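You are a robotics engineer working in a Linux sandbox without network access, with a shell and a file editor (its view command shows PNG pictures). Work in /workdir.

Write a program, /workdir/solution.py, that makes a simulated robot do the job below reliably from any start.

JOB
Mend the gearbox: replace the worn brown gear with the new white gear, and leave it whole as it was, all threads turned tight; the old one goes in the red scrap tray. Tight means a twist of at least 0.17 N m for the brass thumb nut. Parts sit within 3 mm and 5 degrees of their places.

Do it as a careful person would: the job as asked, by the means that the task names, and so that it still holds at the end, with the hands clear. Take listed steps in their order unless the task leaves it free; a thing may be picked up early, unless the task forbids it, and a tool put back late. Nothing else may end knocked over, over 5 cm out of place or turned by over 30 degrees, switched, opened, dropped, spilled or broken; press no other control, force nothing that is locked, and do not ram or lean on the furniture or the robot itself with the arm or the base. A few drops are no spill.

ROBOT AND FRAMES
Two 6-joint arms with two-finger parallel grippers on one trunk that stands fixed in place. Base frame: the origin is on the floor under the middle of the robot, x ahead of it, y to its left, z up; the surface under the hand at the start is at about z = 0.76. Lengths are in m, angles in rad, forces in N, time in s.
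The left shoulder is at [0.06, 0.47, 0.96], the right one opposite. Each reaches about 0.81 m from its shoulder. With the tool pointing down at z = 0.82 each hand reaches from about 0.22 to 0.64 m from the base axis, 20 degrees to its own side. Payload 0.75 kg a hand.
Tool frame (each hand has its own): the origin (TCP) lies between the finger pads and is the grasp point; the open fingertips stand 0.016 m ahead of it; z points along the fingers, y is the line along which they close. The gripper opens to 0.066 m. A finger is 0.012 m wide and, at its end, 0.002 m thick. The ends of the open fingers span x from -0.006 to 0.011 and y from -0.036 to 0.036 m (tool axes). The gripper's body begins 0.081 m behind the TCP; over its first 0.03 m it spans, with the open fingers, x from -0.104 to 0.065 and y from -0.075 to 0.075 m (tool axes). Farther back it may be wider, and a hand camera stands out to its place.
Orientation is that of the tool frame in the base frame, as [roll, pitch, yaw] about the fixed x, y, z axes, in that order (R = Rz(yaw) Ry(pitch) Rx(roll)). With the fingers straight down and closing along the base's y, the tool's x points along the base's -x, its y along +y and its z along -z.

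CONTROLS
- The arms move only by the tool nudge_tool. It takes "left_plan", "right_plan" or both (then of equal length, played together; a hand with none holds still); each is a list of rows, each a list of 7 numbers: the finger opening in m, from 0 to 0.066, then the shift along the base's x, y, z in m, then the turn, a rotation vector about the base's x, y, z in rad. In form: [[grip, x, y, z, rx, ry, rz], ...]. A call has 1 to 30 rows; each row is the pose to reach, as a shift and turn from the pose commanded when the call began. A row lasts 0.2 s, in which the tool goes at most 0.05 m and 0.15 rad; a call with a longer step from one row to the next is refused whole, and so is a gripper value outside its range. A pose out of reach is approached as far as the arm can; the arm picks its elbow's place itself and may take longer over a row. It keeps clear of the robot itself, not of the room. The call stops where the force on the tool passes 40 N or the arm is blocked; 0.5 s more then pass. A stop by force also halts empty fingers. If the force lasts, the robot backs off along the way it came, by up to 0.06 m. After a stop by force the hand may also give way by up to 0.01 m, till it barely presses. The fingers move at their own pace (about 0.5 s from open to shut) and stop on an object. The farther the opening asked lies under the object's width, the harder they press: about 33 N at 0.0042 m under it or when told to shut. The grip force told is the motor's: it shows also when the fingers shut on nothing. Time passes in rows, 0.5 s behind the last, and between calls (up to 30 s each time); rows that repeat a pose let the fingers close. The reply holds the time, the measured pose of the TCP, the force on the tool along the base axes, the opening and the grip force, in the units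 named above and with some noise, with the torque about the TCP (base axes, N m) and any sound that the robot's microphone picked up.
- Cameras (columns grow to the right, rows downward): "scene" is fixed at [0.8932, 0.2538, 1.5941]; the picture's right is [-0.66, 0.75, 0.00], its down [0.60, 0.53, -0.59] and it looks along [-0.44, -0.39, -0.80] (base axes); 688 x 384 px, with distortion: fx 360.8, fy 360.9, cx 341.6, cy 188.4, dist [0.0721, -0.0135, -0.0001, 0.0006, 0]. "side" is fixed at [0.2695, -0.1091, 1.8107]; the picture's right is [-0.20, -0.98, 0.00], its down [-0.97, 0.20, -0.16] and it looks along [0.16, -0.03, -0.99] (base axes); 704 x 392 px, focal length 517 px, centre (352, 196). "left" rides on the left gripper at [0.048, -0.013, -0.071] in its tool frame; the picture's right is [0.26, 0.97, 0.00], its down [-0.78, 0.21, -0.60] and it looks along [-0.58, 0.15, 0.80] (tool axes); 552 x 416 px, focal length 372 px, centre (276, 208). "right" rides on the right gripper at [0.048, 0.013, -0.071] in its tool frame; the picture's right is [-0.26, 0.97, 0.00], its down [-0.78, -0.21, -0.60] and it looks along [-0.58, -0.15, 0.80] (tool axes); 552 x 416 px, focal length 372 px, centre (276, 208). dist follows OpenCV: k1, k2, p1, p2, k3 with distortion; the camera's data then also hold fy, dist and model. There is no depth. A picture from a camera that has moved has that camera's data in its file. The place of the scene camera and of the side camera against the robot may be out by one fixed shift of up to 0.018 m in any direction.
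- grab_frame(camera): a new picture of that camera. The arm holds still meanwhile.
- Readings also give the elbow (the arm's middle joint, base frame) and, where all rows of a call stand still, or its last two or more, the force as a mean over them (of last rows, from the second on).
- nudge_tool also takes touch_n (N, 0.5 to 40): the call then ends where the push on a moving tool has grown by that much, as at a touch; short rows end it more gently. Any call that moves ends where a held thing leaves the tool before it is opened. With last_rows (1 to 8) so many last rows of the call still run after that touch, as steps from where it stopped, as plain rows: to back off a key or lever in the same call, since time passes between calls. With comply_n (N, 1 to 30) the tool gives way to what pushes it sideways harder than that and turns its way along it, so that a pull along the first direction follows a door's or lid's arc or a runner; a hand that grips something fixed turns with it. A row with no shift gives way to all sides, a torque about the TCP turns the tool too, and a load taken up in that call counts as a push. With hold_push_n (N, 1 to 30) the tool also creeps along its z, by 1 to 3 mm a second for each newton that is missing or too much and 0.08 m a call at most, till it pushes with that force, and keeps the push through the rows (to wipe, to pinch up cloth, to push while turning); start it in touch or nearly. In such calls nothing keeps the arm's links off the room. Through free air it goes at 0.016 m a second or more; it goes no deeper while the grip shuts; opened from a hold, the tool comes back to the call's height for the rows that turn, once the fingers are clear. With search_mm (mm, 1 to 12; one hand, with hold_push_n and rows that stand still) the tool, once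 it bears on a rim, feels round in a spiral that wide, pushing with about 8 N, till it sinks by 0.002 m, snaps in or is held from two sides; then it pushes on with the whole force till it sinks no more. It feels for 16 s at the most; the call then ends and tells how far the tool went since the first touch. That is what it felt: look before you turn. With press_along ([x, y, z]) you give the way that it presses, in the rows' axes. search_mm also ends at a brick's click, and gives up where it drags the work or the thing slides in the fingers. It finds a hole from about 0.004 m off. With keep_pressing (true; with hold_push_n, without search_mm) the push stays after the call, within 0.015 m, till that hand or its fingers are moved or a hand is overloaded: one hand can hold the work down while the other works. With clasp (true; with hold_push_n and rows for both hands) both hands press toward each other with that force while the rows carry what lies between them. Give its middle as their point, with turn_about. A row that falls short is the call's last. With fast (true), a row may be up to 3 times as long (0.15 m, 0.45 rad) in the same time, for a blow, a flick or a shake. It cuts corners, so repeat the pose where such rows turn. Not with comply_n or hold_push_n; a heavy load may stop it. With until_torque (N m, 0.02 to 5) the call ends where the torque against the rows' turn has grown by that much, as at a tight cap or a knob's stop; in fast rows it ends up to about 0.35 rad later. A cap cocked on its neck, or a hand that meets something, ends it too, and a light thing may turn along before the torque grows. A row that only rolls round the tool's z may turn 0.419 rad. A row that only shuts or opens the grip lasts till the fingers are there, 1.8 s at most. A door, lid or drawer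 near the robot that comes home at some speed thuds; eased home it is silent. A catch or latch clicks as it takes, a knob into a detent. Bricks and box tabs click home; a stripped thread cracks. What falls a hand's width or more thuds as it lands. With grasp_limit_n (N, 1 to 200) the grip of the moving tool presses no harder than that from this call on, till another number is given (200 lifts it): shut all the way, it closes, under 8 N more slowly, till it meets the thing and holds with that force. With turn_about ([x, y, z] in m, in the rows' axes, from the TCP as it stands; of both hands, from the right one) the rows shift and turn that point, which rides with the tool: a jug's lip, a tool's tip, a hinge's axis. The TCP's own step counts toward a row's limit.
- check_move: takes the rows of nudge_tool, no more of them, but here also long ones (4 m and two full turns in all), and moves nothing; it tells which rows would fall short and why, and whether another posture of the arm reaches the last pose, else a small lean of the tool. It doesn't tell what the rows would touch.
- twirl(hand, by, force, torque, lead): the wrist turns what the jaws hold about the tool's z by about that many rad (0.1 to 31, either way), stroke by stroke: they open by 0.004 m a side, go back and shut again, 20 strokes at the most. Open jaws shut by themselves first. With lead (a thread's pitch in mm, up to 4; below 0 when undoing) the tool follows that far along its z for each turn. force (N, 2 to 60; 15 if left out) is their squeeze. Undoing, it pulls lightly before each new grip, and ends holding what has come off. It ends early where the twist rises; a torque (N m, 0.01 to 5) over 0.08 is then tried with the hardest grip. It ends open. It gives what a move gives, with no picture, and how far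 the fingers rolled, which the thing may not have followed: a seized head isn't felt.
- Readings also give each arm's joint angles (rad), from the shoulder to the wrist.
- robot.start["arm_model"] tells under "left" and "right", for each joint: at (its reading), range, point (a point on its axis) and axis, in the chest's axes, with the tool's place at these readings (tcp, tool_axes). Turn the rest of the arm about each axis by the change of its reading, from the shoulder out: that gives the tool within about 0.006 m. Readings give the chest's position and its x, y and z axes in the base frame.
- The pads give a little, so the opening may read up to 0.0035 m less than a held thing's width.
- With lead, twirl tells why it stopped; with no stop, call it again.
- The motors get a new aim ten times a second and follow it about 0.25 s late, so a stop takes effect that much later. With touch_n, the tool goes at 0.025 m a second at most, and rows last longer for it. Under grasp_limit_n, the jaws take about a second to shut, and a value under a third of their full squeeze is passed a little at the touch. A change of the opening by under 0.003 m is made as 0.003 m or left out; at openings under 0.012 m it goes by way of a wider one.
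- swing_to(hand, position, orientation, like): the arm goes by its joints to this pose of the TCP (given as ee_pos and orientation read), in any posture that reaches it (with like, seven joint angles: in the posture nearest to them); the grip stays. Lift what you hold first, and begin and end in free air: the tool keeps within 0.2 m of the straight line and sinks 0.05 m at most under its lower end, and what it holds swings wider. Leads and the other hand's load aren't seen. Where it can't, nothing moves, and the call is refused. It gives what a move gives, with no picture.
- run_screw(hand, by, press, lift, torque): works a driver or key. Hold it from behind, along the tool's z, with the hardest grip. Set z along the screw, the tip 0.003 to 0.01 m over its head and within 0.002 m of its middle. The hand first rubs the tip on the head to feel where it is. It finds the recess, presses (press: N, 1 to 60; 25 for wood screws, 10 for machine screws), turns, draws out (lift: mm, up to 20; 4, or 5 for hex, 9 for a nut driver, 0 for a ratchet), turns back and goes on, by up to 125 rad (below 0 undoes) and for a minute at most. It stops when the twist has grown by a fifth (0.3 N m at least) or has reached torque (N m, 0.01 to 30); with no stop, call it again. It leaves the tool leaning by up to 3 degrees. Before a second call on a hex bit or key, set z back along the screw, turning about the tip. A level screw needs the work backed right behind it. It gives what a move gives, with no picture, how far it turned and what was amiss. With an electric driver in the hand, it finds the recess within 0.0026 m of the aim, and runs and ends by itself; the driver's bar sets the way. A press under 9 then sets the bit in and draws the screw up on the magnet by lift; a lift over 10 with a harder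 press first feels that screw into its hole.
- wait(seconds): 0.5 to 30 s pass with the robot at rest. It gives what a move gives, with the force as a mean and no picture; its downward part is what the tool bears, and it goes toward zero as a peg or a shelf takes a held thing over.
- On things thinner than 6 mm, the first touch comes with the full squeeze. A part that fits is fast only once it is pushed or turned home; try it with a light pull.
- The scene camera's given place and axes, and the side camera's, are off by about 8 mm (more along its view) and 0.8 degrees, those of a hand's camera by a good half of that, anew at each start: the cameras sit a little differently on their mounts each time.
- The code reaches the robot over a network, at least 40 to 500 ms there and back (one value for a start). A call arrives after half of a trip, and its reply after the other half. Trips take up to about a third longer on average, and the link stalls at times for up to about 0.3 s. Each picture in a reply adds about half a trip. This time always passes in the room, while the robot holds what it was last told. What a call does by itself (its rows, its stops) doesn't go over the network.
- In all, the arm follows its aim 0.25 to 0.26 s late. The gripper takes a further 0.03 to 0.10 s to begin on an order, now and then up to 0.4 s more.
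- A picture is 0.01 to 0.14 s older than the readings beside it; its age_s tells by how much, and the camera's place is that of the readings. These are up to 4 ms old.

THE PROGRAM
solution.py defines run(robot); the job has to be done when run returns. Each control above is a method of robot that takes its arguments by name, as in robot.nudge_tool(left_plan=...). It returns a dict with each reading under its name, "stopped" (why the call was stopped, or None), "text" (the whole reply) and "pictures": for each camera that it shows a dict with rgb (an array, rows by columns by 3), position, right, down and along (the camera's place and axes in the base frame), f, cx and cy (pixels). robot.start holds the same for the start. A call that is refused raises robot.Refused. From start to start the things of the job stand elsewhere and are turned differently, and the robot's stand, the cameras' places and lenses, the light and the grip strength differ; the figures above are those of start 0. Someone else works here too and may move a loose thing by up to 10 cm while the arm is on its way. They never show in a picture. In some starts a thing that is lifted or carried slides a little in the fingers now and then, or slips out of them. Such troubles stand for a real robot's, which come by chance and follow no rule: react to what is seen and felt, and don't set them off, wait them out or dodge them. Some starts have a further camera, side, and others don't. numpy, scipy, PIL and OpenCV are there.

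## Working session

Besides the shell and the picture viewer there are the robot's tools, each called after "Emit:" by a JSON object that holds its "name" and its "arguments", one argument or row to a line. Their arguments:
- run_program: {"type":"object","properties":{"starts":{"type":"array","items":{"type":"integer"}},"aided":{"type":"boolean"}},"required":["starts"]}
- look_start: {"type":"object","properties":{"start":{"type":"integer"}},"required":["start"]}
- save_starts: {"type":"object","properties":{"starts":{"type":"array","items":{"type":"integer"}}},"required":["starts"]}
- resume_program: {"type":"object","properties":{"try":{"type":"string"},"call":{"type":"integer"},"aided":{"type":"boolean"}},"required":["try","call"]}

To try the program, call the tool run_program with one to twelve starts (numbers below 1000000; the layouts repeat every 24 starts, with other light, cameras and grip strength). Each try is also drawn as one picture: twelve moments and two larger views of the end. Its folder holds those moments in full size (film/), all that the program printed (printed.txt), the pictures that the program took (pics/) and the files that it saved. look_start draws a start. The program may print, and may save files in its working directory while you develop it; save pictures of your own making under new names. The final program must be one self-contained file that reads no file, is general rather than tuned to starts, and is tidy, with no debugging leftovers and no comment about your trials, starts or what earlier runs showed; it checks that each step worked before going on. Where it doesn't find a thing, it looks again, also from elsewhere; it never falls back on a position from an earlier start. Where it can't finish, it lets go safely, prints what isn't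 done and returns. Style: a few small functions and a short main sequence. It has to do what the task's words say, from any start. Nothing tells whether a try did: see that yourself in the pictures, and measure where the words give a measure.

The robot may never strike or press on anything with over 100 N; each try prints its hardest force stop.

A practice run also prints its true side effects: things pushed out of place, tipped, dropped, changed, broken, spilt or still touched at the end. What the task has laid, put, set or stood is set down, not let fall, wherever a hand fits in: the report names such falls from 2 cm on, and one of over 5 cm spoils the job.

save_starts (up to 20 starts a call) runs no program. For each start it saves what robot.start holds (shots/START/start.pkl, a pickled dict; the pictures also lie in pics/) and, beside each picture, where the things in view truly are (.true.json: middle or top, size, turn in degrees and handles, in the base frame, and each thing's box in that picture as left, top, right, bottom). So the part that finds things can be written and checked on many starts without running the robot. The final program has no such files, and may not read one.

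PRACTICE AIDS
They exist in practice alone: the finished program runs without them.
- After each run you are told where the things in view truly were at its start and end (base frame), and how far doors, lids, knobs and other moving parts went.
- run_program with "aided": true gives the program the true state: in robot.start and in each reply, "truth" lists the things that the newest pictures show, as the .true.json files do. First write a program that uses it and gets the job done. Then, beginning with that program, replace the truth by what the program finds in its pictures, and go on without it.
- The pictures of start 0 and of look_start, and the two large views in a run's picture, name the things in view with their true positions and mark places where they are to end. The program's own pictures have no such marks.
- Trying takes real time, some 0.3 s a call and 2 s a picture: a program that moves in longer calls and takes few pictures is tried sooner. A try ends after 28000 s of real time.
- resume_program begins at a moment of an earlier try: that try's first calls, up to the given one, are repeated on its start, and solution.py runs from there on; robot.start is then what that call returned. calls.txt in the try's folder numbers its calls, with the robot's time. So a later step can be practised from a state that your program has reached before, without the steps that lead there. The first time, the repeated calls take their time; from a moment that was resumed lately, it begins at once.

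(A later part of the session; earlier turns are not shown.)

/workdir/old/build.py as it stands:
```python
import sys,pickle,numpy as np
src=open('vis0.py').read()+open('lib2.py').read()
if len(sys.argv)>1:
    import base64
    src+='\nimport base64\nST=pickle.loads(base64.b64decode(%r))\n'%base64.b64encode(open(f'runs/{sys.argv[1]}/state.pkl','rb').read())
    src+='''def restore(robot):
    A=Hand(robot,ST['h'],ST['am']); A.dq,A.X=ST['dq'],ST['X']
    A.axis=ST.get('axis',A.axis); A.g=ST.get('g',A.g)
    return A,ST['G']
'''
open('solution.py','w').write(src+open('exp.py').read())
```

```bash
cd /workdir && cat src/b_view.py src/d_find.py
```

```text
# ---------------------------------------------------------------- pictures

FREE = np.array([8 * MM] * 3 + [0.05] * 3)  # how far a fit may stray from its guess
UPRIGHT = np.array([5 * MM] * 3 + [0.003, 0.003, 0.05])


class View:
    """A hand camera's picture, with the camera's pose and the solids that stand in its way."""

    def __init__(self, picture, camera, blinds):
        self.rgb, self.focal = picture["rgb"], picture["f"]
        self.centre = np.array([picture["cx"], picture["cy"]]) - 0.5
        self.camera, self.blinds = camera, blinds
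        self.tone = cv2.GaussianBlur(np.sqrt(self.rgb.astype(np.float32) + 8), (0, 0), 0.7)
        self.ridges = None

    def pixel(self, points):
        return points[..., :2] / points[..., 2:] * self.focal + self.centre

    def shows(self, points):
        """Which points (camera's axes) lie in the picture, above the gripper's rail, and unhidden."""
        spot = self.pixel(points)
        inside = (points[:, 2] > 0.02) & (spot > 3).all(1) & (spot < [self.rgb.shape[1] - 4, 300]).all(1)
        inside[inside] = ~hidden(np.zeros(3), points[inside], self.blinds)
        return inside

    def colours(self, points, solids=()):
        """The colours at points of the base frame, NaN where they don't show."""
        local = apply(inv(self.camera), points)
        seen = self.shows(local)
        seen[seen] = ~hidden(self.camera[:3, 3], points[seen], solids)
        column, row = self.pixel(local[seen]).round().astype(int).T
        result = np.full(points.shape, np.nan, np.float32)
        result[seen] = cv2.medianBlur(self.rgb, 3)[row, column] + 4.0
        return result

    def edges(self, shape, local):
        """A shape's visible edge points, their pixels and their normals in the picture."""
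        edges = shape.outline(inv(local)[:3, 3])
        edges = edges[self.shows(apply(local, edges[:, :3]))]
        spot = self.pixel(apply(local, edges[:, :3]))
        along = self.pixel(apply(local, edges[:, :3] + 1e-4 * edges[:, 3:])) - spot
        return edges[:, :3], spot, along[:, ::-1] * [1, -1] / (norm(along, axis=1, keepdims=True) + 1e-12)

    def share_shown(self, shape, frame):
        local = inv(self.camera) @ frame
        return self.shows(apply(local, shape.outline(inv(local)[:3, 3])[:, :3])).mean()

    def nearest_edges(self, spot, normal, reach):
        """The picture's edge next to each pixel, along its normal, and how far it can be trusted."""
        steps = np.arange(-reach - 1, reach + 1.01, 0.5)
        profile = 0
        for aside in (-1.2, 0, 1.2):
            probe = spot[:, None] + steps[:, None] * normal[:, None] + aside * normal[:, None, ::-1] * [-1, 1]
            profile = profile + cv2.remap(self.tone, probe.astype(np.float32), None, cv2.INTER_LINEAR,
                                          borderMode=cv2.BORDER_REPLICATE) / 3
        slope = norm(profile[:, 2:] - profile[:, :-2], axis=2)
        peak = (slope[:, 1:-1] >= slope[:, :-2]) & (slope[:, 1:-1] > slope[:, 2:])
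        merit = np.minimum(slope[:, 1:-1], 1.2) * peak * np.exp(-0.75 * (steps[2:-2] / reach) ** 2)
        best = merit.argmax(1)
        a, b, c = (slope[np.arange(len(best)), best + k] for k in range(3))
        offset = steps[best + 2] + 0.5 * np.clip(0.5 * (a - c) / np.minimum(a - 2 * b + c, -1e-6), -1, 1)
        return spot + offset[:, None] * normal, np.clip((b - 0.12) / 0.4, 0, 1) * (merit.max(1) > 0)

    def fit(self, shape, guess, slack=FREE, reaches=(8, 5, 3, 2, 2)):
        """Refines a pose; also gives the share of the shape's edges that the picture bears out."""
        local = start = inv(self.camera) @ guess
        prior = np.diag(1 / slack ** 2)
        for reach in reaches:
            points, spot, normal = self.edges(shape, local)
            if len(points) < 20:
                return guess, 0.0
            found, trust = self.nearest_edges(spot, normal, reach)
            for k in range(4):
                seen = apply(local, points)
                miss = ((self.pixel(seen) - found) * normal).sum(1)
                pull = np.c_[normal, -(normal * seen[:, :2]).sum(1) / seen[:, 2]] * self.focal / seen[:, 2:]
                pull = pull @ local[:3, :3]
                slopes = np.hstack([pull, np.cross(points, pull)])
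                scale = max(0.6, reach / (1.5 + k))
                weighted = slopes.T * trust / (1 + (miss / scale) ** 2) ** 2 / scale ** 2
                local = local @ twist(-np.linalg.solve(weighted @ slopes + prior,
                                                       weighted @ miss + prior @ untwist(inv(start) @ local)))
        good = (abs(miss) < 0.8) & (trust > 0.3)
        self.matches = points[good], found[good], normal[good]
        return self.camera @ local, good.sum() / (len(good) + 5)

    def ridge_maps(self):
        """For eight directions, how strongly an edge runs near each pixel."""
        if self.ridges is None:
            across, down = cv2.Sobel(self.tone, -1, 1, 0) / 8, cv2.Sobel(self.tone, -1, 0, 1) / 8
            slopes = [np.minimum(norm(across * np.cos(a) + down * np.sin(a), axis=2), 0.6)
                      for a in np.arange(8) * np.pi / 8]
            peaks = [cv2.dilate(np.maximum(slopes[k] - 0.7 * slopes[k - 4], 0), np.ones((5, 5))) for k in range(8)]
            self.ridges = np.array([np.pad(cv2.GaussianBlur(peak, (0, 0), 2), 100) for peak in peaks])
        return self.ridges

    def ridge_score(self, normal, spots):
        """How well edges with these normals lie on the picture's, for any number of sets of their pixels."""
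        ways = np.round(np.arctan2(normal[:, 1], normal[:, 0]) * 8 / np.pi).astype(int) % 8
        ridges = self.ridge_maps()
        column, row = np.moveaxis((spots.round().astype(int) + 100).clip(0, np.array(ridges.shape[:0:-1]) - 1), -1, 0)
        return ridges[ways, row, column].mean(-1)

    def sweep(self, shape, guess, reach):
        """Moves a guess across the picture, by up to so many pixels, to where its edges fit best."""
        local = inv(self.camera) @ guess
        points, spot, normal = self.edges(shape, local)
        if len(points) < 20:
            return guess
        ways = np.round(np.arctan2(normal[:, 1], normal[:, 0]) * 8 / np.pi).astype(int) % 8
        ridges, size = self.ridge_maps(), 2 * reach + 1
        score = sum(ridges[way][v:v + size, u:u + size]
                    for (u, v), way in zip(spot.round().astype(int) + 100 - reach, ways))
        down, across = np.array(np.unravel_index(score.argmax(), score.shape)) - reach
        scale = apply(local, points)[:, 2].mean() / self.focal
        return self.camera @ shift(across * scale, down * scale) @ local

    def choose(self, shape, guess, moves):
        """The one among many moves of a guess, in its own frame, whose edges fit best."""
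        local = inv(self.camera) @ guess
        points, _, normal = self.edges(shape, local)
        if len(points) < 20:
            return guess
        seen = (local @ moves)[:, :3] @ np.c_[points, np.ones(len(points))].T
        return guess @ moves[self.ridge_score(normal, self.pixel(seen.transpose(0, 2, 1))).argmax()]

    def match(self, shape, guesses, reach, slack=FREE):
        """The best fit that can be had from any of the guesses."""
        fits = [self.fit(shape, self.sweep(shape, guess @ turn(z=phase), reach), slack)
                for guess in guesses for phase in ((0, 0.075, 0.15) if shape is GEAR else (0,))]
        return max(fits, key=lambda fit: fit[1])

    def track(self, shape, guess, slack=FREE, reach=30):
        """Fits a shape that should be about where it was."""
        near = self.fit(shape, guess, slack)
        return near if near[1] > 0.72 else max(near, self.match(shape, [guess], reach, slack), key=lambda fit: fit[1])


# ---------------------------------------------------------------- finding things

class Part:
    """A part of the gearbox. Its measures, in mm, are: the opening at which it is held, how low on
    it the fingertips may go, its place in the gearbox, and its height when it rests on its pin's tip."""

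    def __init__(self, name, shape, width, floor, x, seat, tip, radius, fitted=True):
        self.name, self.shape, self.fitted = name, shape, fitted
        self.width, self.floor, self.x, self.seat, self.tip, self.radius = (
            np.array([width, floor, x, seat, tip, radius]) * MM)
        self.opening = 0.066 if shape is COVER else 0.036
        self.pose = None  # where it was last seen off the gearbox
        self.z = self.seat  # and how high it was last seen on its pin

    def grasp(self, roll=0.0, lean=0.0):
        """The tool's pose in the part's frame."""
        frame = turn(z=roll) @ DOWN @ turn(y=lean) @ shift(z=-12 * MM)
        tips = apply(frame, np.array([(-3, 0, 17.4), (9, 0, 17.4)]) * MM)
        return shift(z=self.floor + 1.2 * MM - tips[:, 2].min()) @ frame


class Gearbox:
    def __init__(self):
        self.pose = None
        self.knob = Part("knob", KNOB, 20.3, 8.5, 8, 18, 30, 11)
        self.nuts = [Part("thumb nut", NUT, 23.5, 5.5, x, 0, 12, 12.5) for x in (46, -46)]
        self.cover = Part("cover", COVER, 55.1, 11.4, 8, -30, 2, 28)
        self.collar = Part("collar", COLLAR, 17.4, 0, 8, -17, 30, 10)
        self.worn = Part("worn gear", GEAR, 13.9, 9, 8, -38, 30, 17.6)
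        self.new = Part("new gear", GEAR, 13.9, 9, 8, -38, 30, 17.6, fitted=False)
        self.parts = [self.knob, *self.nuts, self.cover, self.collar, self.worn, self.new]

    def shape(self, unsure=None):
        """What shows of the gearbox as it is now; an unsure part only hides things."""
        shape = FRAME if self.cover.fitted else FRAME + RIM
        for part in self.parts:
            if part.fitted:
                plain = part is unsure or part.shape is GEAR
                shape += (Shape(solids=part.shape.solids) if plain else part.shape).moved(part.x / MM, part.seat / MM)
        return shape

    def on_pin(self, part, z):
        return self.pose @ shift(part.x, 0, z)

    def solids(self):
        """Its bulk, in the base frame."""
        bulk = self.shape().solids + [prism(PLATE, -86, -79), prism(CASE, -79, -42)]
        return [planes @ inv(self.pose) for planes in bulk]

    def ridge(self):
        """Points on its highest parts."""
        points = [(x, y, 30) for x in range(90, 190, 20) for y in (0, 20, 40)] + [(8, 0, 44), (46, 0, 19), (-46, 0, 19)]
        return apply(self.pose, np.array(points) * MM)


class Chart:
    """The table from above, as some pictures show it."""
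    STEP = 0.003

    def __init__(self, height=TABLE):
        x, y = np.meshgrid(np.arange(0.14, 0.7, self.STEP), np.arange(-0.86, 0.86, self.STEP), indexing="ij")
        self.points = np.stack([x, y, 0 * x + height], -1)
        self.layers = np.zeros((0, *self.points.shape), np.float32)

    def add(self, view, solids=()):
        layer = view.colours(self.points.reshape(-1, 3), solids).reshape(1, *self.points.shape)
        self.layers = np.vstack([self.layers, layer])
        return self

    def cell(self, points):
        index = ((np.asarray(points)[..., :2] - self.points[0, 0, :2]) / self.STEP).round().astype(int)
        return tuple(np.moveaxis(np.clip(index, 0, np.array(self.points.shape[:2]) - 1), -1, 0))

    def tints(self):
        """Redness and hue, which the light's strength doesn't change."""
        red, green, blue = np.moveaxis(self.layers, -1, 0)
        return np.log(red / green), (green - blue) / np.maximum(red - blue, 1)

    def wood(self):
        """The tints of the bare table."""
        redness, hue = self.tints()
        brown = (redness > 0.3) & (hue > 0.15)
        return np.median(redness[brown]), np.median(hue[brown])

    def bare(self):
        (redness, hue), wood = self.tints(), self.wood()
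        mask = ((abs(redness - wood[0]) < 0.17) & (hue > 0.5 * wood[1])).any(0)
        return cv2.morphologyEx(mask.astype(np.uint8), cv2.MORPH_CLOSE, np.ones((4, 4)))

    def room(self, mask):
        """How far each cell lies from the nearest one outside a mask."""
        return cv2.distanceTransform(np.pad(mask, 1), cv2.DIST_L2, 5)[1:-1, 1:-1] * self.STEP

    def patches(self, mask):
        """Middle, short and long side, heading and filled share of a mask's patches, largest first."""
        mask = cv2.morphologyEx(mask.any(0).astype(np.uint8), cv2.MORPH_OPEN, np.ones((3, 3)))
        mask = cv2.morphologyEx(mask, cv2.MORPH_CLOSE, np.ones((7, 7)))
        found = []
        for border in sorted(cv2.findContours(mask, cv2.RETR_EXTERNAL, cv2.CHAIN_APPROX_SIMPLE)[0],
                             key=cv2.contourArea, reverse=True):
            (column, row), sides, angle = cv2.minAreaRect(border)
            found.append((self.points[0, 0] + np.array([row, column, 0]) * self.STEP, *np.sort(sides) * self.STEP,
                          -np.radians(angle), cv2.contourArea(border) / (np.prod(sides) + 1)))
        return found

    def blobs(self, radius):
        """Places where something about this wide stands out from its ground, plainest first."""
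        unseen = np.isnan(self.layers[-1, ..., 0])
        filled = np.where(unseen[..., None], np.nanmedian(self.layers[-1], axis=(0, 1)), self.layers[-1])
        lab = cv2.cvtColor(np.sqrt(filled * 250).clip(0, 255).astype(np.uint8), cv2.COLOR_RGB2LAB)
        size = radius / self.STEP
        contrast = (lab.astype(np.float32) - cv2.medianBlur(lab, int(2.5 * size) * 2 + 1)) * np.float32([0.5, 1, 1])
        score = norm(cv2.GaussianBlur(contrast, (0, 0), size / 2), axis=2) * ~unseen
        peaks = (score >= cv2.dilate(score, np.ones((int(size) * 2 + 1,) * 2))) & (score > 5)
        return self.points[peaks][np.argsort(-score[peaks])]


def nearest(hands, place):
    return min(hands, key=lambda hand: hand.radius(place))


def blue_patch(view):
    chart = Chart(TABLE + 0.007).add(view)
    patches = chart.patches(chart.layers[..., 2] > 1.2 * chart.layers[..., 0])
    return patches[0] if patches and patches[0][2] > 0.06 else None


def spot_gearbox(view, box):
    """Looks for the gearbox, on its blue plate, anywhere in a picture."""
    patch = blue_patch(view)
    if patch is None:
        return None, 0.0
    guesses = [shift(*patch[0][:2], TABLE + 0.086) @ turn(z=patch[3] + quarter * np.pi / 2 + nudge) @ shift(-0.055, -0.016)
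               for quarter in range(4) for nudge in (-0.12, 0, 0.12)]
    shape = box.shape()
    fits = [view.match(shape, [guess], 60, 2 * FREE) for guess in guesses]
    return max(((found, share * min(1, 1.6 * view.share_shown(shape, found))) for found, share in fits),
               key=lambda fit: fit[1])


def find_gearbox(hands, box, first=()):
    """Searches the table for the gearbox."""
    for place in [*first, *[(x, y, TABLE) for x in (0.48, 0.36, 0.6) for y in (-0.12, 0.12, -0.4, 0.4)]]:
        hand = nearest(hands, place)
        for distance in (0.36, 0.33, 0.3):
            view = hand.look_at(place, distance)
            patch = blue_patch(view)
            if patch is None:
                break
            found, share = spot_gearbox(view, box)
            if share > 0.72:
                box.pose = level(found)
                return
            place = patch[0]
    raise Unfinished("the gearbox can't be found")


def sight(view, box, unsure=None):
    """Brings the gearbox's pose up to date from a close picture, if that shows it well."""
    found, share = view.track(box.shape(unsure), box.pose, UPRIGHT)
    if share > 0.58:
        box.pose = level(found)
    return share > 0.58


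CALIBRATION = [(0.24, 0, 0.1, 0, 0.066), (0.18, -0.9, 0.1, 0.1, 0.05), (0.2, -1.5, 0.3, -0.15, 0.066),
               (0.22, 0, 0.4, 0.2, 0.04), (0.2, 1.5, 0.3, 0.15, 0.066), (0.18, 0.9, 0.1, -0.2, 0.05),
               (0.17, 0, 0, 0, 0.066)]


def calibrate(hand, box):
    """Finds the joints' offsets and the camera's seat by looking at the gearbox from several sides."""
    sights, fingers = [], []
    for distance, roll, lean, aside, hand.opening in CALIBRATION:
        view = hand.look_at(box.pose[:3, 3], distance, roll=roll, lean=lean, aside=aside)
        matches = hand.find_fingers(view)[1]
        found, share = view.track(box.shape(), box.pose, reach=80)
        fingers += [(view, *matches)] if matches else []
        if share > 0.55:
            sights.append((hand.joints, hand.read, inv(view.camera) @ found))
            adjust(hand, box, sights, fingers)
    if len(sights) < 4:
        raise Setback("the gearbox doesn't show well")


def adjust(hand, box, sights, fingers):
    def unpack(x):
        return x[:6], hand.drawn_mount @ twist(x[6:12]), shift(*x[12:15]) @ start @ turn(z=x[15])

    def errors(x):
        offsets, mount, frame = unpack(x)
        result = [x[:12] / np.repeat([0.03, 0.03, 6 * MM, 0.012], 3), [(frame[2, 3] - TABLE - 0.086) / (3 * MM)]]
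        for joints, read, seen in sights:
            miss = untwist(inv(frame) @ hand.correction(joints, offsets) @ read @ mount @ seen)
            result.append(miss / np.repeat([0.4 * MM, 0.002], 3))
        for view, points, found, normal in fingers:
            result.append(((view.pixel(apply(inv(mount), points)) - found) * normal).sum(1) / 3)
        return np.concatenate(result)

    start = box.pose
    hand.offsets, hand.mount, box.pose = unpack(least_squares(errors, np.zeros(16), loss="soft_l1", x_scale=0.01).x)


def survey(hand, box):
    """Charts the table within the hand's reach."""
    chart = Chart()
    hand.opening = 0.066
    for x, y in ((0.46, 0.1), (0.5, 0.38), (0.42, 0.64), (0.33, 0.62), (0.33, 0.38), (0.33, 0.14), (0.34, -0.06)):
        chart.add(hand.look_at((x, y * hand.sign, TABLE), 0.33, lean=-0.2), box.solids())
    return chart


def red_square(chart, wood):
    redness, hue = chart.tints()
    for middle, short, long, _, filled in chart.patches((redness > 0.3) & (hue < 0.45 * wood[1])):
        if 0.098 < short and long < min(0.145, short + 0.022) and filled > 0.8:
            return middle
    return None


def around(place, *radii):
    """A place and places in rings about it."""
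    return [np.array(place)] + [place + radius * np.array([np.cos(a), np.sin(a), 0])
                                for radius in radii for a in np.arange(6) * np.pi / 3]


def find_tray(hand, box, wood, near):
    chart = Chart(TABLE + 0.014)
    for place in around(near, 0.07, 0.16):
        middle = red_square(chart.add(hand.look_at(place, 0.3, lean=-0.2), box.solids()), wood)
        if middle is not None:
            return middle
    raise Unfinished("the scrap tray can't be found")


def postures(part, place):
    """Ways in which a part may stand at a place."""
    foot = shift(*place[:2], TABLE + 0.004)
    if part.shape is COVER:
        return [foot @ turn(z=a) @ shift(8 * MM, 0, -0.004) for a in ROUND]
    if part.shape is GEAR:
        leans = [turn()] + [turn(0.38 * np.cos(a), 0.38 * np.sin(a)) for a in np.arange(8) * np.pi / 4]
        return [foot @ lean for lean in leans]
    return [foot]


def looks_white(view, found):
    face = view.colours(apply(found, np.array([(*corner, 9) for corner in circle(12.5)]) * MM))
    return not np.isnan(face).all() and np.nanmedian(face.min(1) / face.max(1)) > 0.56


def spot_part(view, box, part):
    """Looks for a part anywhere in a picture."""
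    best = None, 0.55
    places = Chart(TABLE + 0.015).add(view, box.solids()).blobs(part.radius)
    for other in box.parts:
        if other is not part and other.pose is not None and not other.fitted:
            places = places[norm(places[:, :2] - other.pose[:2, 3], axis=1) > other.radius + 4 * MM]
    for place in places[norm(places - view.camera[:3, 3], axis=1) < 1.7 * (view.camera[2, 3] - TABLE)][:5]:
        found, share = view.match(part.shape, postures(part, place), 30 if part.shape is COVER else 12)
        if share > best[1] and abs(found[2, 3] - TABLE - 0.004) < 0.02 and (
                part.shape is not GEAR or looks_white(view, found) == (part is box.new)):
            best = found, share
    return best[0]


def find_part(hands, box, part):
    """Searches for a loose part, first where it was last seen."""
    places = [] if part.pose is None else around(at_height(part.pose, TABLE)[:3, 3], 0.1)
    places += sorted(((x, y, TABLE) for x in (0.33, 0.47) for y in np.arange(-0.64, 0.7, 0.16)),
                     key=lambda place: norm(place - apply(box.pose, (-0.2, -0.05, 0))))
    for place in places:
        hand = nearest(hands, place) if hands[0].radius(place) > 0.6 else hands[0]
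        hand.opening = 0.066
        found = spot_part(hand.look_at(place, 0.25), box, part)
        if found is not None:
            found = spot_part(hand.look_at(found[:3, 3], 0.2 if part.shape is COVER else 0.15), box, part)
        if found is not None:
            part.pose = found
            return
    raise Unfinished(f"the {part.name} can't be found")
```

```bash
cd /workdir && cat src/e_job.py
```

```text
# ---------------------------------------------------------------- the job

SWEEP = 5.39  # the longest roll of the wrist
PITCH = 1 * MM
TIGHT = 0.17
ON_PIN = np.array([1 * MM, 1 * MM, 5 * MM, 0.003, 0.003, 0.05])
HELD = np.array([2 * MM] * 3 + [0.004, 0.004, 0.05])
SLIDES = np.array([shift(x * MM, 0, z * MM) for x in range(-12, 13) for z in range(-10, 15)])


class Job:
    """The steps of the repair. One hand does the work; the other only brings things within its reach."""

    def __init__(self, robot):
        self.hands = [Hand(robot, "right"), Hand(robot, "left")]
        self.hands[0].other, self.hands[1].other = self.hands[::-1]
        self.box = Gearbox()
        self.chart = self.tray = None
        self.refused, self.blocked, self.faults = robot.Refused, [], []

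    @property
    def hand(self):
        return self.hands[0]

    def prepare(self):
        """Finds the gearbox, gives the work to the nearer hand and charts the table."""
        for hand in self.hands:
            hand.swing(hand.facing((0.3, 0.52 * hand.sign, 1.03)))
            hand.mount = hand.find_fingers(hand.look())[0]
        find_gearbox(self.hands, self.box)
        self.hands.sort(key=lambda hand: self.farthest_nut(hand, self.box.pose))
        calibrate(self.hand, self.box)
        self.chart = survey(self.hand, self.box)
        self.tray = red_square(self.chart, self.chart.wood())
        if self.tray is None:
            self.tray = find_tray(self.hand, self.box, self.chart.wood(), apply(self.box.pose, (0.12, -0.15, -0.086)))

    # ------------------------------------------------------------ choosing places and grips

    def farthest_nut(self, hand, frame):
        return max(hand.radius(apply(frame, (nut.x, 0, 0))) for nut in self.box.nuts)

    def effort(self, hand, target):
        """How awkward a pose of the tool is."""
        ridge = apply(inv(target), self.box.ridge())
        body = (ridge[:, 2] < -0.07) & (abs(ridge[:, 0] + 0.02) < 0.1) & (abs(ridge[:, 1]) < 0.09)
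        x, y, z = untwist(inv(hand.facing(target[:3, 3])) @ target)[3:]
        return 40 * max(0, hand.stretch(target) - 0.545) + 0.15 * abs(z) + 0.5 * np.hypot(x, y) + 5 * body.any()

    def attitude(self, part):
        """The roll and the least lean with which the hand can move a part all along its pin."""
        top = self.box.on_pin(part, 0.02 if part.shape is NUT else 0.038)
        roll = wrap(heading(self.hand.facing(top[:3, 3]) @ DOWN) - heading(top))
        if part.shape is not NUT:
            roll = np.pi * (abs(roll) > np.pi / 2)  # the jaws go across the gearbox
        return roll, min(np.arange(-0.5, 0.01, 0.01),
                         key=lambda lean: 100 * max(0, self.hand.stretch(top @ part.grasp(roll, lean)) - REACH) - lean)

    def tool_on(self, part, z):
        """The tool's pose that grips a part at this height on its pin."""
        return self.box.on_pin(part, z) @ part.grasp(*self.attitude(part))

    def standing(self, hand, place):
        """The easiest pose of the tool that stands the held part upright at a place."""
        return min((shift(*place) @ turn(z=a) @ inv(hand.hold) for a in ROUND),
                   key=lambda target: self.effort(hand, target))

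    def crowding(self, part, target):
        """How many points of other things lie where the open fingers would be."""
        points = [apply(shift(*self.tray), contour(circle(62), 0)[:, :3]), apply(self.box.pose, contour(PLATE, -79)[:, :3])]
        points += [apply(other.pose, np.vstack(other.shape.edges)[:, :3]) for other in self.box.parts
                   if other is not part and other.pose is not None and not other.fitted]
        points = np.c_[apply(inv(target), np.vstack(points)), np.ones(sum(map(len, points)))]
        return sum((points @ planes.T < 5 * MM).all(1).sum() for planes in finger_solids(part.opening))

    def pains(self, hand, part, grasp):
        return self.effort(hand, part.pose @ grasp) + 0.3 * self.crowding(part, part.pose @ grasp)

    def plate_cells(self, frame, margin):
        local = apply(inv(frame), self.chart.points)[..., :2] / MM
        return (abs(local - [62, 16]) < np.array([138, 60]) + margin / MM).all(-1)

    def free_spot(self, part, helper=None):
        """A bare place on the table where a part can be set down and picked up again."""
        points, hand = self.chart.points, self.hand
        mask = self.chart.bare() & ~self.plate_cells(self.box.pose, 0.005)
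        mask &= norm(points[..., :2] - self.tray[:2], axis=-1) > 0.07
        for other in self.box.parts:
            if other is not part and other.pose is not None and not other.fitted:
                mask &= norm(points[..., :2] - other.pose[:2, 3], axis=-1) > (0.07 if other.shape is COVER else 0.025)
        for place in self.blocked:
            mask &= norm(points[..., :2] - place[:2], axis=-1) > 0.03
        spare = self.chart.room(mask) - (0.07 if part.shape is COVER else 0.025)
        ridge = norm(points[..., None, :2] - self.box.ridge()[:, :2], axis=-1).min(-1)
        cost = (30 * np.maximum(0, 0.008 - spare) - 3 * np.minimum(spare, 0.03) + 5 * np.maximum(0, 0.15 - ridge)
                + 10 * np.maximum(0, abs(hand.radius(points) - 0.39) - 0.13) + 0.3 * ridge)
        if helper:
            cost += 4 * np.maximum(0, helper.radius(points) - 0.54)
        return points.reshape(-1, 3)[cost.argmin()]

    # ------------------------------------------------------------ looking

    def inspect(self, unsure=None):
        """Makes sure where the gearbox is, from well above it."""
        hand, box = self.hand, self.box
        hand.opening = 0.066
        view = hand.look_at(box.pose[:3, 3], 0.2)
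        found, share = view.track(box.shape(unsure), box.pose, UPRIGHT, 80)
        if share > 0.58:
            box.pose = level(found)
        else:
            find_gearbox([hand], box, [box.pose[:3, 3]])

    def sighted(self, view, unsure=None):
        if not sight(view, self.box, unsure):
            raise Setback("the gearbox is not where it was")
        return self.box.pose

    def check_hold(self, hand, view):
        """Measures how the held part sits in the fingers, and screens it off in the picture."""
        shape, guess = hand.part.shape, hand.tool @ hand.hold
        found, share = view.fit(shape, guess, HELD, (4, 3, 2, 2))
        merit = share + 0.06
        for angle in np.arange(-0.36, 0.37, 0.06) if share < 0.8 else ():
            moves = inv(hand.hold) @ SLIDES @ shift(z=0.012) @ turn(y=angle) @ shift(z=-0.012) @ hand.hold
            fit = view.fit(shape, view.choose(shape, guess, moves), HELD, (4, 3, 2, 2))
            if fit[1] - 0.3 * abs(angle) > merit:
                (found, share), merit = fit, fit[1] - 0.3 * abs(angle)
        if share > 0.45:
            hand.hold = inv(hand.tool) @ found
        local = inv(hand.mount) @ hand.hold
        view.blinds = view.blinds + [planes @ inv(local) - [0, 0, 0, 2.5 * MM] for planes in shape.solids]

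    def on_its_pin(self, part, view, heights):
        """Looks for a part on its pin near these heights, and notes where it is."""
        sight(view, self.box, part)
        seat = self.box.on_pin(part, 0)
        found, share = view.match(part.shape, [seat @ shift(z=z) for z in heights], 4, ON_PIN)
        place = apply(inv(seat), found[:3, 3])
        log("   ON PIN", part.name, place / MM, "%.2f" % share)
        if share < 0.5 or norm(place[:2]) > 3 * MM:
            return False
        part.z = place[2]
        return True

    def locate(self, part):
        """Finds out where a part has got to."""
        hand = self.hand
        part.fitted = True
        self.inspect(part)
        hand.travel(shift(z=0.03) @ self.tool_on(part, 0.02))
        part.fitted = self.on_its_pin(part, hand.look(), np.arange(part.seat, part.tip, 3 * MM))
        if not part.fitted:
            self.stage(part)

    # ------------------------------------------------------------ taking and laying down

    def close_in(self, hand, part, measure, target):
        """Brings the open fingers around a part; measure(view) gives the pose wanted."""
        hand.opening = part.opening
        hand.travel(shift(z=0.05) @ target)
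        self.descend(hand, part, measure, target)

    def descend(self, hand, part, measure, target):
        hover = shift(z=0.022)
        hand.swing(shift(z=0.05) @ target)
        target = hand.servo(hover @ measure(hand.look()), lambda: hover @ measure(hand.look()), 1.5 * MM, 3 * MM)
        target = inv(hover) @ target
        hand.line(target)
        if hand.tool[2, 3] > target[2, 3] + 2 * MM:
            hand.line(target)
        if norm(gap(hand.tool, target)[:3]) > 5 * MM:
            raise Setback(f"the fingers don't get around the {part.name}")

    def seize(self, hand, part, found):
        hand.grip(0)
        if abs(hand.width - part.width) > 3 * MM:
            raise Setback(f"the fingers missed the {part.name}")
        hand.part, hand.hold = part, inv(hand.tool) @ found
        hand.hold[1, 3] = 0
        self.check_hold(hand, hand.look())

    def let_go(self, hand):
        part, part.pose = hand.part, hand.tool @ hand.hold
        hand.part = None
        hand.grip(min(0.066, part.opening + (0 if part.fitted else 0.01)))
        return part

    def pick(self, hand, part, grasp, slack):
        def measure(view):
            found, share = view.track(part.shape, part.pose, slack, 50)
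            if share < 0.45:
                raise Setback(f"the {part.name} is not where it was")
            part.pose = level(found) if slack is UPRIGHT else found
            return part.pose @ grasp

        self.close_in(hand, part, measure, part.pose @ grasp)
        self.seize(hand, part, part.pose)
        hand.line(shift(z=0.02) @ hand.tool)

    def set_down(self, hand, place):
        """Lowers the held part until it stands on something, and lets it go."""
        hand.travel(shift(z=0.028) @ self.standing(hand, place))
        self.check_hold(hand, hand.look())
        hand.line(shift(z=0.001 if hand is self.hand else 0.008) @ self.standing(hand, place))
        for _ in range(5):
            before = hand.tool[2, 3]
            hand.send([STILL] * 3, hold_push_n=1, press_along=[0, 0, -1])
            if hand.tool[2, 3] > before - 4 * MM:
                break
        if (hand.tool @ hand.hold)[2, 3] > place[2] + (0.006 if hand is self.hand else 0.015):
            self.blocked.append(place)
            raise Setback(f"something is in the {hand.part.name}'s way")
        part = self.let_go(hand)
        hand.line(hand.tool @ shift(z=-0.04))
        found, share = hand.look().track(part.shape, level(part.pose))
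        part.pose = level(found if share > 0.45 else part.pose)

    def stage(self, part):
        """Finds a loose part and, where need be, stands it upright within the working hand's reach."""
        find_part(self.hands, self.box, part)
        if tilt(part.pose) < 0.15 and self.hand.radius(part.pose[:3, 3]) < 0.535:
            return
        options = []
        for hand in self.hands:
            spot = self.free_spot(part, None if hand is self.hand else hand)
            for lean in np.arange(-0.6, 0.61, 0.15):
                end = min(self.effort(hand, shift(*spot) @ part.grasp(a, lean)) for a in ROUND)
                options += [(end + abs(lean) + self.pains(hand, part, grasp), hand, grasp, spot)
                            for grasp in (part.grasp(a, lean) for a in ROUND[::12 if part.shape is COVER else 1])]
        _, hand, grasp, spot = min(options, key=lambda option: option[0])
        self.pick(hand, part, grasp, FREE)
        self.set_down(hand, spot)

    def fetch(self, part):
        """Gets a part into the working hand, from the gearbox or from the table."""
        if part.fitted:
            self.unscrew(part) if part.shape is NUT else self.pull_off(part)
            return
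        roll, lean = self.attitude(part)
        rolls = [roll] if part.shape is COVER else ROUND
        grasp = min((part.grasp(a, lean) for a in rolls), key=lambda grasp: self.pains(self.hand, part, grasp))
        self.pick(self.hand, part, grasp, UPRIGHT)

    # ------------------------------------------------------------ taking apart

    def close_in_on_pin(self, part):
        def measure(view):
            self.sighted(view, None if part.z == part.seat else part)
            return self.tool_on(part, part.z)

        self.inspect(part)
        self.close_in(self.hand, part, measure, self.tool_on(part, part.z))

    def pull_off(self, part):
        hand = self.hand
        self.close_in_on_pin(part)
        self.seize(hand, part, self.box.on_pin(part, part.z))
        part.fitted = False
        for _ in range(3):
            hand.line(self.over_pin(part, 0.038))
            if self.height(part) > 0.033:
                return
        raise Setback(f"the {part.name} doesn't come off")

    def centre_on(self, nut, roll):
        """Measures a nut's height, rolls the open fingers about it and brings them back if they have strayed."""
        def measure(view):
            if not self.on_its_pin(nut, view, nut.z + np.array([0, -1.5, 1.5]) * MM):
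                raise Setback("the thumb nut is not on its stud")
            return self.tool_on(nut, nut.z)

        hand = self.hand
        for _ in range(3):
            if hand.axis is not None:
                hand.relax()
                hand.roll_to(0)
                target = measure(hand.look()) @ turn(z=roll)
                hand.roll_to(roll)
                for _ in range(3):
                    miss = gap(hand.tool, target)
                    log("   NUT %.2f" % (nut.z / MM), miss[:3] / MM, np.degrees(miss[3:]))
                    if norm(miss[:2]) < 3 * MM and abs(miss[2]) < 3 * MM:
                        return
                    hand.line(target)
                    hand.relax()
            hand.line(shift(z=0.025) @ hand.tool)
            self.descend(hand, nut, measure, self.tool_on(nut, nut.z))
        raise Setback("the fingers don't get around the thumb nut")

    def wrist_twist(self):
        return -self.hand.reading("torque") @ self.hand.tool[:3, 2]

    def stroke(self, nut, angle, squeeze, **options):
        """Grips, turns and opens; tells the twist in the wrist at the end of the turn."""
        hand, rows = self.hand, self.hand.rolling(angle, 0.415 if squeeze < 20 else 0.2)
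        hand.send([STILL] + rows + rows[-1:] * 2, [0] * (len(rows) + 3), grasp_limit_n=squeeze, **options)
        felt = self.wrist_twist()
        hand.grip(nut.opening)
        return felt

    def unscrew(self, nut):
        self.close_in_on_pin(nut)
        self.centre_on(nut, 0.55)
        self.stroke(nut, -1.1, 200)
        self.centre_on(nut, SWEEP / 2)
        for _ in range(14):
            before = nut.z
            self.stroke(nut, -SWEEP, 15)
            self.centre_on(nut, SWEEP / 2)
            if nut.z > 5 * MM and nut.z - before < 0.45 * MM and self.lift_nut(nut):
                return
        raise Setback("the thumb nut doesn't come off")

    def lift_nut(self, nut):
        hand = self.hand
        self.centre_on(nut, 0)
        self.seize(hand, nut, self.box.on_pin(nut, nut.z))
        start = hand.tool
        hand.line(shift(z=0.008) @ start)
        if hand.tool[2, 3] < start[2, 3] + 0.004:
            self.let_go(hand)
            self.centre_on(nut, SWEEP / 2)
            return False
        nut.fitted = False
        hand.line(self.over_pin(nut, 0.024))
        return True

    def take_off(self, part):
        if part.fitted:
            self.fetch(part)
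            self.set_down(self.hand, self.free_spot(part))

    def in_tray(self, part):
        self.hand.opening = 0.066
        self.tray = find_tray(self.hand, self.box, self.chart.wood(), self.tray)
        return not part.fitted and norm(part.pose[:2, 3] - self.tray[:2]) < 0.04

    def scrap(self, part):
        if not self.in_tray(part):
            self.fetch(part)
            self.set_down(self.hand, np.r_[self.tray[:2], TABLE + 0.004])
            if not self.in_tray(part):
                raise Setback("the worn gear is not in the tray")

    # ------------------------------------------------------------ putting together

    def over_pin(self, part, z):
        """The tool's pose that has the held part on its pin's axis, at a height in the gearbox."""
        frame, hold = self.box.on_pin(part, z), self.hand.hold
        if part.shape is not COVER:
            frame = frame @ turn(z=heading(self.tool_on(part, z)) - heading(frame @ inv(hold)))
        return frame @ inv(hold)

    def height(self, part):
        return (inv(self.box.pose) @ self.hand.tool @ self.hand.hold)[2, 3]

    def thread_on(self, part):
        """Gets the held part's bore over the tip of its pin."""
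        hand, hover = self.hand, part.tip + 3.5 * MM

        def measure():
            view = hand.look()
            self.check_hold(hand, view)
            if part.shape is not COVER:
                self.sighted(view)
            return self.over_pin(part, hover)

        hand.travel(hand.raised(self.over_pin(part, 0.05)))
        for _ in range(3):
            hand.settle(shift(z=0.012) @ measure())
            hand.servo(measure(), measure, 0.6 * MM, 1.5 * MM, again=True)
            hand.line(self.over_pin(part, part.tip - 7 * MM), step=0.002)
            if self.height(part) > part.tip - 3 * MM:
                hand.send([STILL] * 2, hold_push_n=5, search_mm=5)
            off = norm(gap(hand.tool, self.over_pin(part, 0))[:2])
            if self.height(part) < part.tip - 3 * MM and off < 3 * MM:
                return
            hand.line(self.over_pin(part, part.tip + 0.018))
        raise Setback(f"the {part.name} doesn't go on")

    def press_home(self, part):
        hand = self.hand
        for wiggle in (0, 0.06, -0.06, 0.12):
            hand.line(self.over_pin(part, part.seat - 2 * MM) @ turn(z=wiggle))
            if part.shape is KNOB:
                hand.send([STILL] * 10, hold_push_n=18, press_along=[0, 0, -1])
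            if self.height(part) < part.seat + 1.3 * MM:
                return
            if part.shape is COVER:
                hand.send([STILL] * 2, hold_push_n=6, search_mm=3)
        raise Setback(f"the {part.name} doesn't go home")

    def screw_on(self, nut):
        before = np.inf
        for _ in range(16):
            self.centre_on(nut, -SWEEP / 2)
            left = (nut.z - 0.5 * MM) / PITCH * 2 * np.pi
            if left < 1.5:
                return self.tighten(nut)
            push = dict(hold_push_n=2, press_along=[0, 0, -1]) if nut.z > max(5 * MM, before - 0.3 * MM) else {}
            before = nut.z
            self.stroke(nut, min(SWEEP, left), 15, **push)
        raise Setback("the thumb nut doesn't run down")

    def tighten(self, nut):
        """Short strokes with the hardest grip, until the wrist has twice felt more than a tight nut's twist."""
        idle, felt = [], []
        for _ in range(12):
            self.centre_on(nut, -0.55)
            if len(idle) < 2:
                self.hand.roll_to(0.55)
                idle.append(self.wrist_twist())
                self.hand.roll_to(-0.55)
            felt.append(self.stroke(nut, 1.1, 200))
            log("   TORQUE", np.round(idle, 3), np.round(felt, 3))
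            if (np.array(felt[-3:]) - np.mean(idle) > TIGHT + 0.02).sum() > 1:
                return
        self.faults.append("a thumb nut may not be tight")

    def put_on(self, part):
        hand = self.hand
        if part.fitted:
            self.close_in_on_pin(part)
            if part.shape is not NUT:
                self.seize(hand, part, self.box.on_pin(part, part.z))
        else:
            if part.shape is COVER:
                hand.travel(hand.raised(self.tool_on(part, 0.03)))
                self.sighted(hand.look())
            self.fetch(part)
            self.thread_on(part)
        if part.shape is not NUT:
            self.press_home(part)
        part.fitted = True
        if hand.part:
            part.z = self.height(part)
            self.let_go(hand)
        if part.shape is NUT:
            self.screw_on(part)
        hand.line(shift(z=0.04) @ hand.tool)
        if not self.on_its_pin(part, hand.look(), [part.seat]) or part.z > part.seat + 2.5 * MM:
            raise Setback(f"the {part.name} is not in its place")
        part.z = part.seat

    def withdraw(self):
        for hand in self.hands:
            hand.rest()

    # ------------------------------------------------------------ when things go wrong

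    def free_hands(self):
        """Lays down what the hands hold and takes them up from the work."""
        for hand in self.hands:
            if hand.part and hand.width < hand.part.width - 5 * MM:
                self.let_go(hand)
            if hand.part:
                hand.line(shift(z=0.02) @ hand.tool)
                hand.line(hand.raised(hand.tool))
                hand.part.fitted = False
                self.set_down(hand, self.free_spot(hand.part, None if hand is self.hand else hand))
            elif not hand.resting:
                hand.grip(min(0.066, max(0.036, hand.width + 0.01)))
                hand.line(shift(z=0.04) @ hand.tool)

    def attempt(self, step, *parts):
        """Does a step; after a setback it clears up, finds the part anew and has another go."""
        for go in range(6):
            try:
                if go:
                    self.free_hands()
                    for part in parts if step != self.stage else ():
                        self.locate(part)
                return step(*parts)
            except (Setback, self.refused) as trouble:
                reason = str(trouble)
                print(f"Setback: {reason}")
        raise Unfinished(reason)


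def steps(job):
    box = job.box
    off = [box.knob, *box.nuts, box.cover, box.collar]
    return ([(job.prepare,), (job.stage, box.new)]
            + [(job.take_off, part) for part in off] + [(job.scrap, box.worn)]
            + [(job.put_on, part) for part in [box.new] + off[::-1]] + [(job.withdraw,)])


def run(robot):
    job = Job(robot)
    for step, *parts in steps(job):
        job.attempt(step, *parts)
```

```bash
cd /workdir && cat src/z_dev.py build.py lg.sh sb.sh tools.py && ls runs | tail -30
```

```text
# ================= DEV WRAPPER =================
import pickle, time, traceback, sys, base64
np.set_printoptions(precision=2, suppress=True, linewidth=170)
LOG = open('log.txt', 'w', buffering=1)
ST = dict(calls=0, pics=0, t=0.0, job=None, truth=None)
def log(*a): print('[%d p%d t%.0f]' % (ST['calls'], ST['pics'], ST['t']), *a, file=LOG)
_print = print
def print(*a, **k):
    if not k: log(*a)
    _print(*a, **k)
class Spy:
    def __init__(s, robot): s.robot = robot; s.start = robot.start; s.Refused = robot.Refused
    def __getattr__(s, name):
        def call(**kw):
            r = getattr(s.robot, name)(**kw); ST['calls'] += 1; ST['t'] = r.get('time', ST['t'])
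            if name == 'grab_frame': ST['truth'] = r.get('truth')
            if r.get('stopped'): log('      STOP', r['stopped'][:150])
            snd = [l for l in r.get('text', '').split('\n') if 'sound' in l or 'heard' in l]
            if snd: log('      SOUND', snd, [(k, v) for k, v in r.items() if 'heard' in k or 'sound' in k])
            return r
        return call
def state(h):
    job = ST['job']; T = h.tool; inbox = job.box.pose is not None and norm(T[:2, 3] - job.box.pose[:2, 3]) < .075
    L = inv(job.box.pose) @ T if inbox else T
    return '%s %s %s z%s F%s w%.1f' % (h.side[0], 'G' if inbox else 'W', np.round(L[:3, 3] * 1000, 1), np.round(np.degrees(L[:2, 2]), 1), h.reading('force'), h.width * 1000)
def trace(cls, name, show):
    f = getattr(cls, name)
    def g(s, *a, **k):
        r = f(s, *a, **k); m = show(s, r, *a, **k)
        if m: log(m)
        return r
    setattr(cls, name, g)
for n in ('line', 'settle'): trace(Hand, n, lambda s, r, T, *a, n=n, **k: '    %s miss %s %s' % (n, np.round(-gap(s.tool, T)[:3] * 1000, 1), state(s)))
trace(Hand, 'grip', lambda s, r, *a, **k: '    grip ' + state(s) + ' ff %.1f' % s.reading('finger_force'))
trace(Hand, 'send', lambda s, r, *a, **k: k and k != dict(grasp_limit_n=200) and '    send %s %s M%s q6 %.2f' % (k, state(s), s.reading('torque'), s.roll))
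_check = Job.check_hold
def check_hold(s, h, v):
    DEPTH[0] += 1
    try: _check(s, h, v)
    finally: DEPTH[0] -= 1
    b = v.blinds; v.blinds = b[:2]; v.fit(h.part.shape, h.tool @ h.hold, HELD / 10, (2,)); v.blinds = b
Job.check_hold = check_hold
trace(Job, 'check_hold', lambda s, r, h, v: '    hold %s tilt %s' % (h.hold[:3, 3] * 1000, np.degrees(h.hold[:2, 2])))
trace(Job, 'free_spot', lambda s, r, part, *a: '  spot %s %s' % (part.name, r * 1000))
_look = Hand.look
def look(s):
    v = _look(s); ST['pics'] += 1; v.number = ST['pics']; v.marks = []
    job = ST['job']
    pickle.dump(dict(rgb=cv2.imencode('.png', v.rgb)[1], f=v.focal, camera=v.camera, tool=s.tool, mount=s.mount, width=s.width, side=s.side, truth=ST['truth'],
                     box=job.box.pose, fitted=[p.fitted for p in job.box.parts], part=s.part and s.part.name, hold=s.hold, call=ST['calls'], reply={k: x for k, x in s.reply.items() if k not in ('pictures', 'text', 'truth')}), open('v%03d.pkl' % v.number, 'wb'))
    return v
Hand.look = look
MOVES = []
_line = Hand.line
def line(s, T, *a, **k):
    d = dict(side=s.side, q0=s.joints, f0=s.reading('force'), m0=s.reading('torque'), want=s.inverse(T), part=s.part and s.part.name, fitted=s.part and s.part.fitted, call=ST['calls'], model=s.model)
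    r = _line(s, T, *a, **k); MOVES.append(dict(d, q1=s.joints, f1=s.reading('force'), m1=s.reading('torque'))); pickle.dump(MOVES, open('moves.pkl', 'wb'))
    return r
Hand.line = line
DEPTH = [0]
def shape_name(shape): return {id(globals()[k]): k for k in ('GEAR', 'COLLAR', 'NUT', 'KNOB', 'COVER')}.get(id(shape), 'box' if shape.posts else 'fingers')
def overlay(v, shape, P, share):
    if not hasattr(v, 'im'): v.im = cv2.resize(v.rgb[:, :, ::-1], None, fx=1.5, fy=1.5, interpolation=cv2.INTER_CUBIC); v.n = 0
    for u in v.edges(shape, inv(v.camera) @ P)[1]: cv2.circle(v.im, tuple((((u + .5) * 1.5 - .5) * 16).astype(int)), 12, (0, 255, 0) if share > .55 else (255, 0, 255), -1, cv2.LINE_AA, 4)
    v.n += 1; cv2.putText(v.im, '%s %.2f' % (shape_name(shape), share), (5, 610 - 22 * v.n), 0, .7, (0, 255, 255), 2); cv2.imwrite('o%03d.jpg' % v.number, v.im)
def outer(name):
    f = getattr(View, name)
    def g(s, shape, *a, **k):
        DEPTH[0] += 1
        try: r = f(s, shape, *a, **k)
        finally: DEPTH[0] -= 1
        if not DEPTH[0]:
            overlay(s, shape, *r); log('      %s %s %.2f at %s tilt %.1f yaw %.1f' % (name, shape_name(shape), r[1], np.round(r[0][:3, 3] * 1000, 1), np.degrees(tilt(r[0])), np.degrees(heading(r[0]))))
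        return r
    setattr(View, name, g)
for n in ('fit', 'match', 'track'): outer(n)
def chart_picture(job):
    c = job.chart
    with np.errstate(all='ignore'): im = np.nan_to_num(np.nanmedian(c.layers, 0)).clip(0, 255).astype(np.uint8)[:, :, ::-1].copy()
    for b in cv2.findContours(c.bare(), cv2.RETR_LIST, cv2.CHAIN_APPROX_NONE)[0]: im[b[:, 0, 1], b[:, 0, 0]] = (0, 255, 0)
    for P in [job.box.pose]: im[c.cell(apply(P, contour(PLATE, 0)[:, :3]))] = (255, 255, 0)
    for p in [p.pose[:3, 3] for p in job.box.parts if p.pose is not None and not p.fitted] + [job.tray]: cv2.circle(im, tuple(int(k) for k in c.cell(p)[::-1]), 4, (255, 0, 255), 1)
    cv2.imwrite('chart.png', im[::-1, ::-1])
def dump(job, k):
    hs = [(h.robot, h.reply) for h in job.hands]
    def plain(o): return {a: b for a, b in o.__dict__.items() if a not in ('robot', 'reply', 'shape', 'part', 'other')}
    pickle.dump(dict(step=k, calls=ST['calls'], hands=[dict(plain(h), part=h.part and job.box.parts.index(h.part)) for h in job.hands], parts=[plain(p) for p in job.box.parts], box=job.box.pose,
                     job={a: b for a, b in job.__dict__.items() if a not in ('hands', 'box', 'chart', 'refused')}, chart=job.chart and job.chart.layers.astype(np.float16)), open('state%02d.pkl' % k, 'wb'))
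def restore(robot, d):
    robot.start = dict(robot.start, arm_model={h['side']: h['model'] for h in d['hands']})
    job = Job(robot); job.hands.sort(key=lambda h: h.side != d['hands'][0]['side'])
    for p, x in zip(job.box.parts, d['parts']): p.pose, p.fitted, p.z = x['pose'], x['fitted'], x.get('z', p.z)
    for h, x in zip(job.hands, d['hands']): h.__dict__.update(x); h.part = None if x['part'] is None else job.box.parts[x['part']]
    job.box.pose = d['box']; job.__dict__.update(d['job'])
    if d['chart'] is not None: job.chart = Chart(); job.chart.layers = d['chart'].astype(np.float32)
    ST['calls'] = d['calls']
    return job
def run(robot):
    import warnings; warnings.simplefilter('ignore'); cv2.setNumThreads(1)
    robot = Spy(robot); t0 = time.time()
    job = restore(robot, RESUME) if RESUME else Job(robot); ST['job'] = job
    try:
        for k, (step, *parts) in enumerate(steps(job)):
            if k < (RESUME['step'] if RESUME else 0): continue
            if k >= LAST: break
            dump(job, k); log('STEP', k, step.__name__, *[p.name for p in parts], 'real %.0f cpu %.0f' % (time.time() - t0, time.process_time()))
            (job.attempt if hasattr(job, 'attempt') else lambda f, *a: f(*a))(step, *parts)
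            if job.chart: chart_picture(job)
            if k < 2: log('  offsets', np.degrees(job.hand.offsets), 'mount', job.hand.mount[:3, 3] * 1000, 'box', job.box.pose[:3, 3] * 1000, np.degrees(heading(job.box.pose)), 'tray', job.tray)
        print('DONE real %.0f' % (time.time() - t0))
    except Exception as e:
        log(traceback.format_exc()); print('FAILED in step', k, repr(e))
import sys,pickle,base64,zlib,glob,argparse
p=argparse.ArgumentParser(); p.add_argument('--final',action='store_true'); p.add_argument('--resume'); p.add_argument('--last',type=int,default=99); p.add_argument('--extra'); a=p.parse_args()
src=''.join(open(f).read() for f in sorted(glob.glob('src/[a-y]_*.py')))
open('core.py','w').write(src)
if not a.final:
    src+=open('src/z_dev.py').read()+f'\nLAST={a.last}\nRESUME=None\n'
    if a.resume:
        raw=open(a.resume,'rb').read(); print('resume at call',pickle.loads(raw)['calls'])
        src+='import zlib\nRESUME=pickle.loads(zlib.decompress(base64.b64decode(%r)))\n'%base64.b64encode(zlib.compress(raw))
    if a.extra: src+=open(a.extra).read()
open('solution.py','w').write(src)
#!/bin/bash
# lg.sh run from-pattern [lines]
sed -n "/$2/,\$p" runs/$1/log.txt | grep -v "fingers 0\|^  File\|^    [a-z~^(]\|Traceback" | cut -c1-165 | head -${3:-60}
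#!/bin/bash
# sb.sh run n-th-setback lines-before lines-after
n=$(grep -n "Setback:\|FAILED" runs/$1/log.txt | grep -v run_path | sed -n "${2}p" | cut -d: -f1)
sed -n "$((n-${3:-14})),$((n+${4:-0}))p" runs/$1/log.txt | grep -v "^ \|Trace" | sed 's/  */ /g; s/ tilt / t/; s/ yaw / y/' | cut -c1-150
import pickle,cv2,numpy as np
from core import *
np.set_printoptions(precision=2,suppress=True,linewidth=170)
def load(run,n):
    d=pickle.load(open(f'runs/{run}/v{n:03d}.pkl','rb'))
    rgb=cv2.imdecode(d['rgb'],1)
    v=View(dict(rgb=rgb,f=d['f'],cx=276,cy=208),d['camera'],[p@d['mount'] for p in finger_solids(d['width'])])
    return v,d
def zoom(v,shape,P,size=60,k=6,dots=True,centre=None):
    c=v.pixel(apply(inv(v.camera)@P,np.array([centre if centre is not None else (0,0,0.01)])))[0].astype(int)
    pad=np.pad(v.rgb,((200,200),(200,200),(0,0)))
    im=pad[c[1]-size+200:c[1]+size+200,c[0]-size+200:c[0]+size+200,::-1]
    im=cv2.resize(im,None,fx=k,fy=k,interpolation=cv2.INTER_CUBIC)
    if dots:
        pts,spot,normal=v.edges(shape,inv(v.camera)@P)
        found,trust=v.nearest_edges(spot,normal,2)
        good=(abs(((found-spot)*normal).sum(1))<0.8)&(trust>0.3)
        for u,g in zip(spot,good): cv2.circle(im,tuple((((u-c+size+.5)*k-.5)*16).astype(int)),24,(0,200,0) if g else (255,0,255),-1,cv2.LINE_AA,4)
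    return im
def grid(ims,cols,out='v/a.png'):
    ims=list(ims)
    while len(ims)%cols: ims.append(np.zeros_like(ims[0]))
    cv2.imwrite(out,np.vstack([np.hstack(ims[i:i+cols]) for i in range(0,len(ims),cols)]))
012_start2
012_start9
013_start2
014_start2
015_start2
016_start2
017_start2
018_start0
018_start1
018_start2
018_start3
019_start1
019_start18
019_start2
020_start1
020_start18
020_start2
021_start2
022_start0
022_start1
022_start18
022_start2
023_start10
023_start3
023_start4
023_start5
023_start6
023_start7
023_start8
023_start9
```

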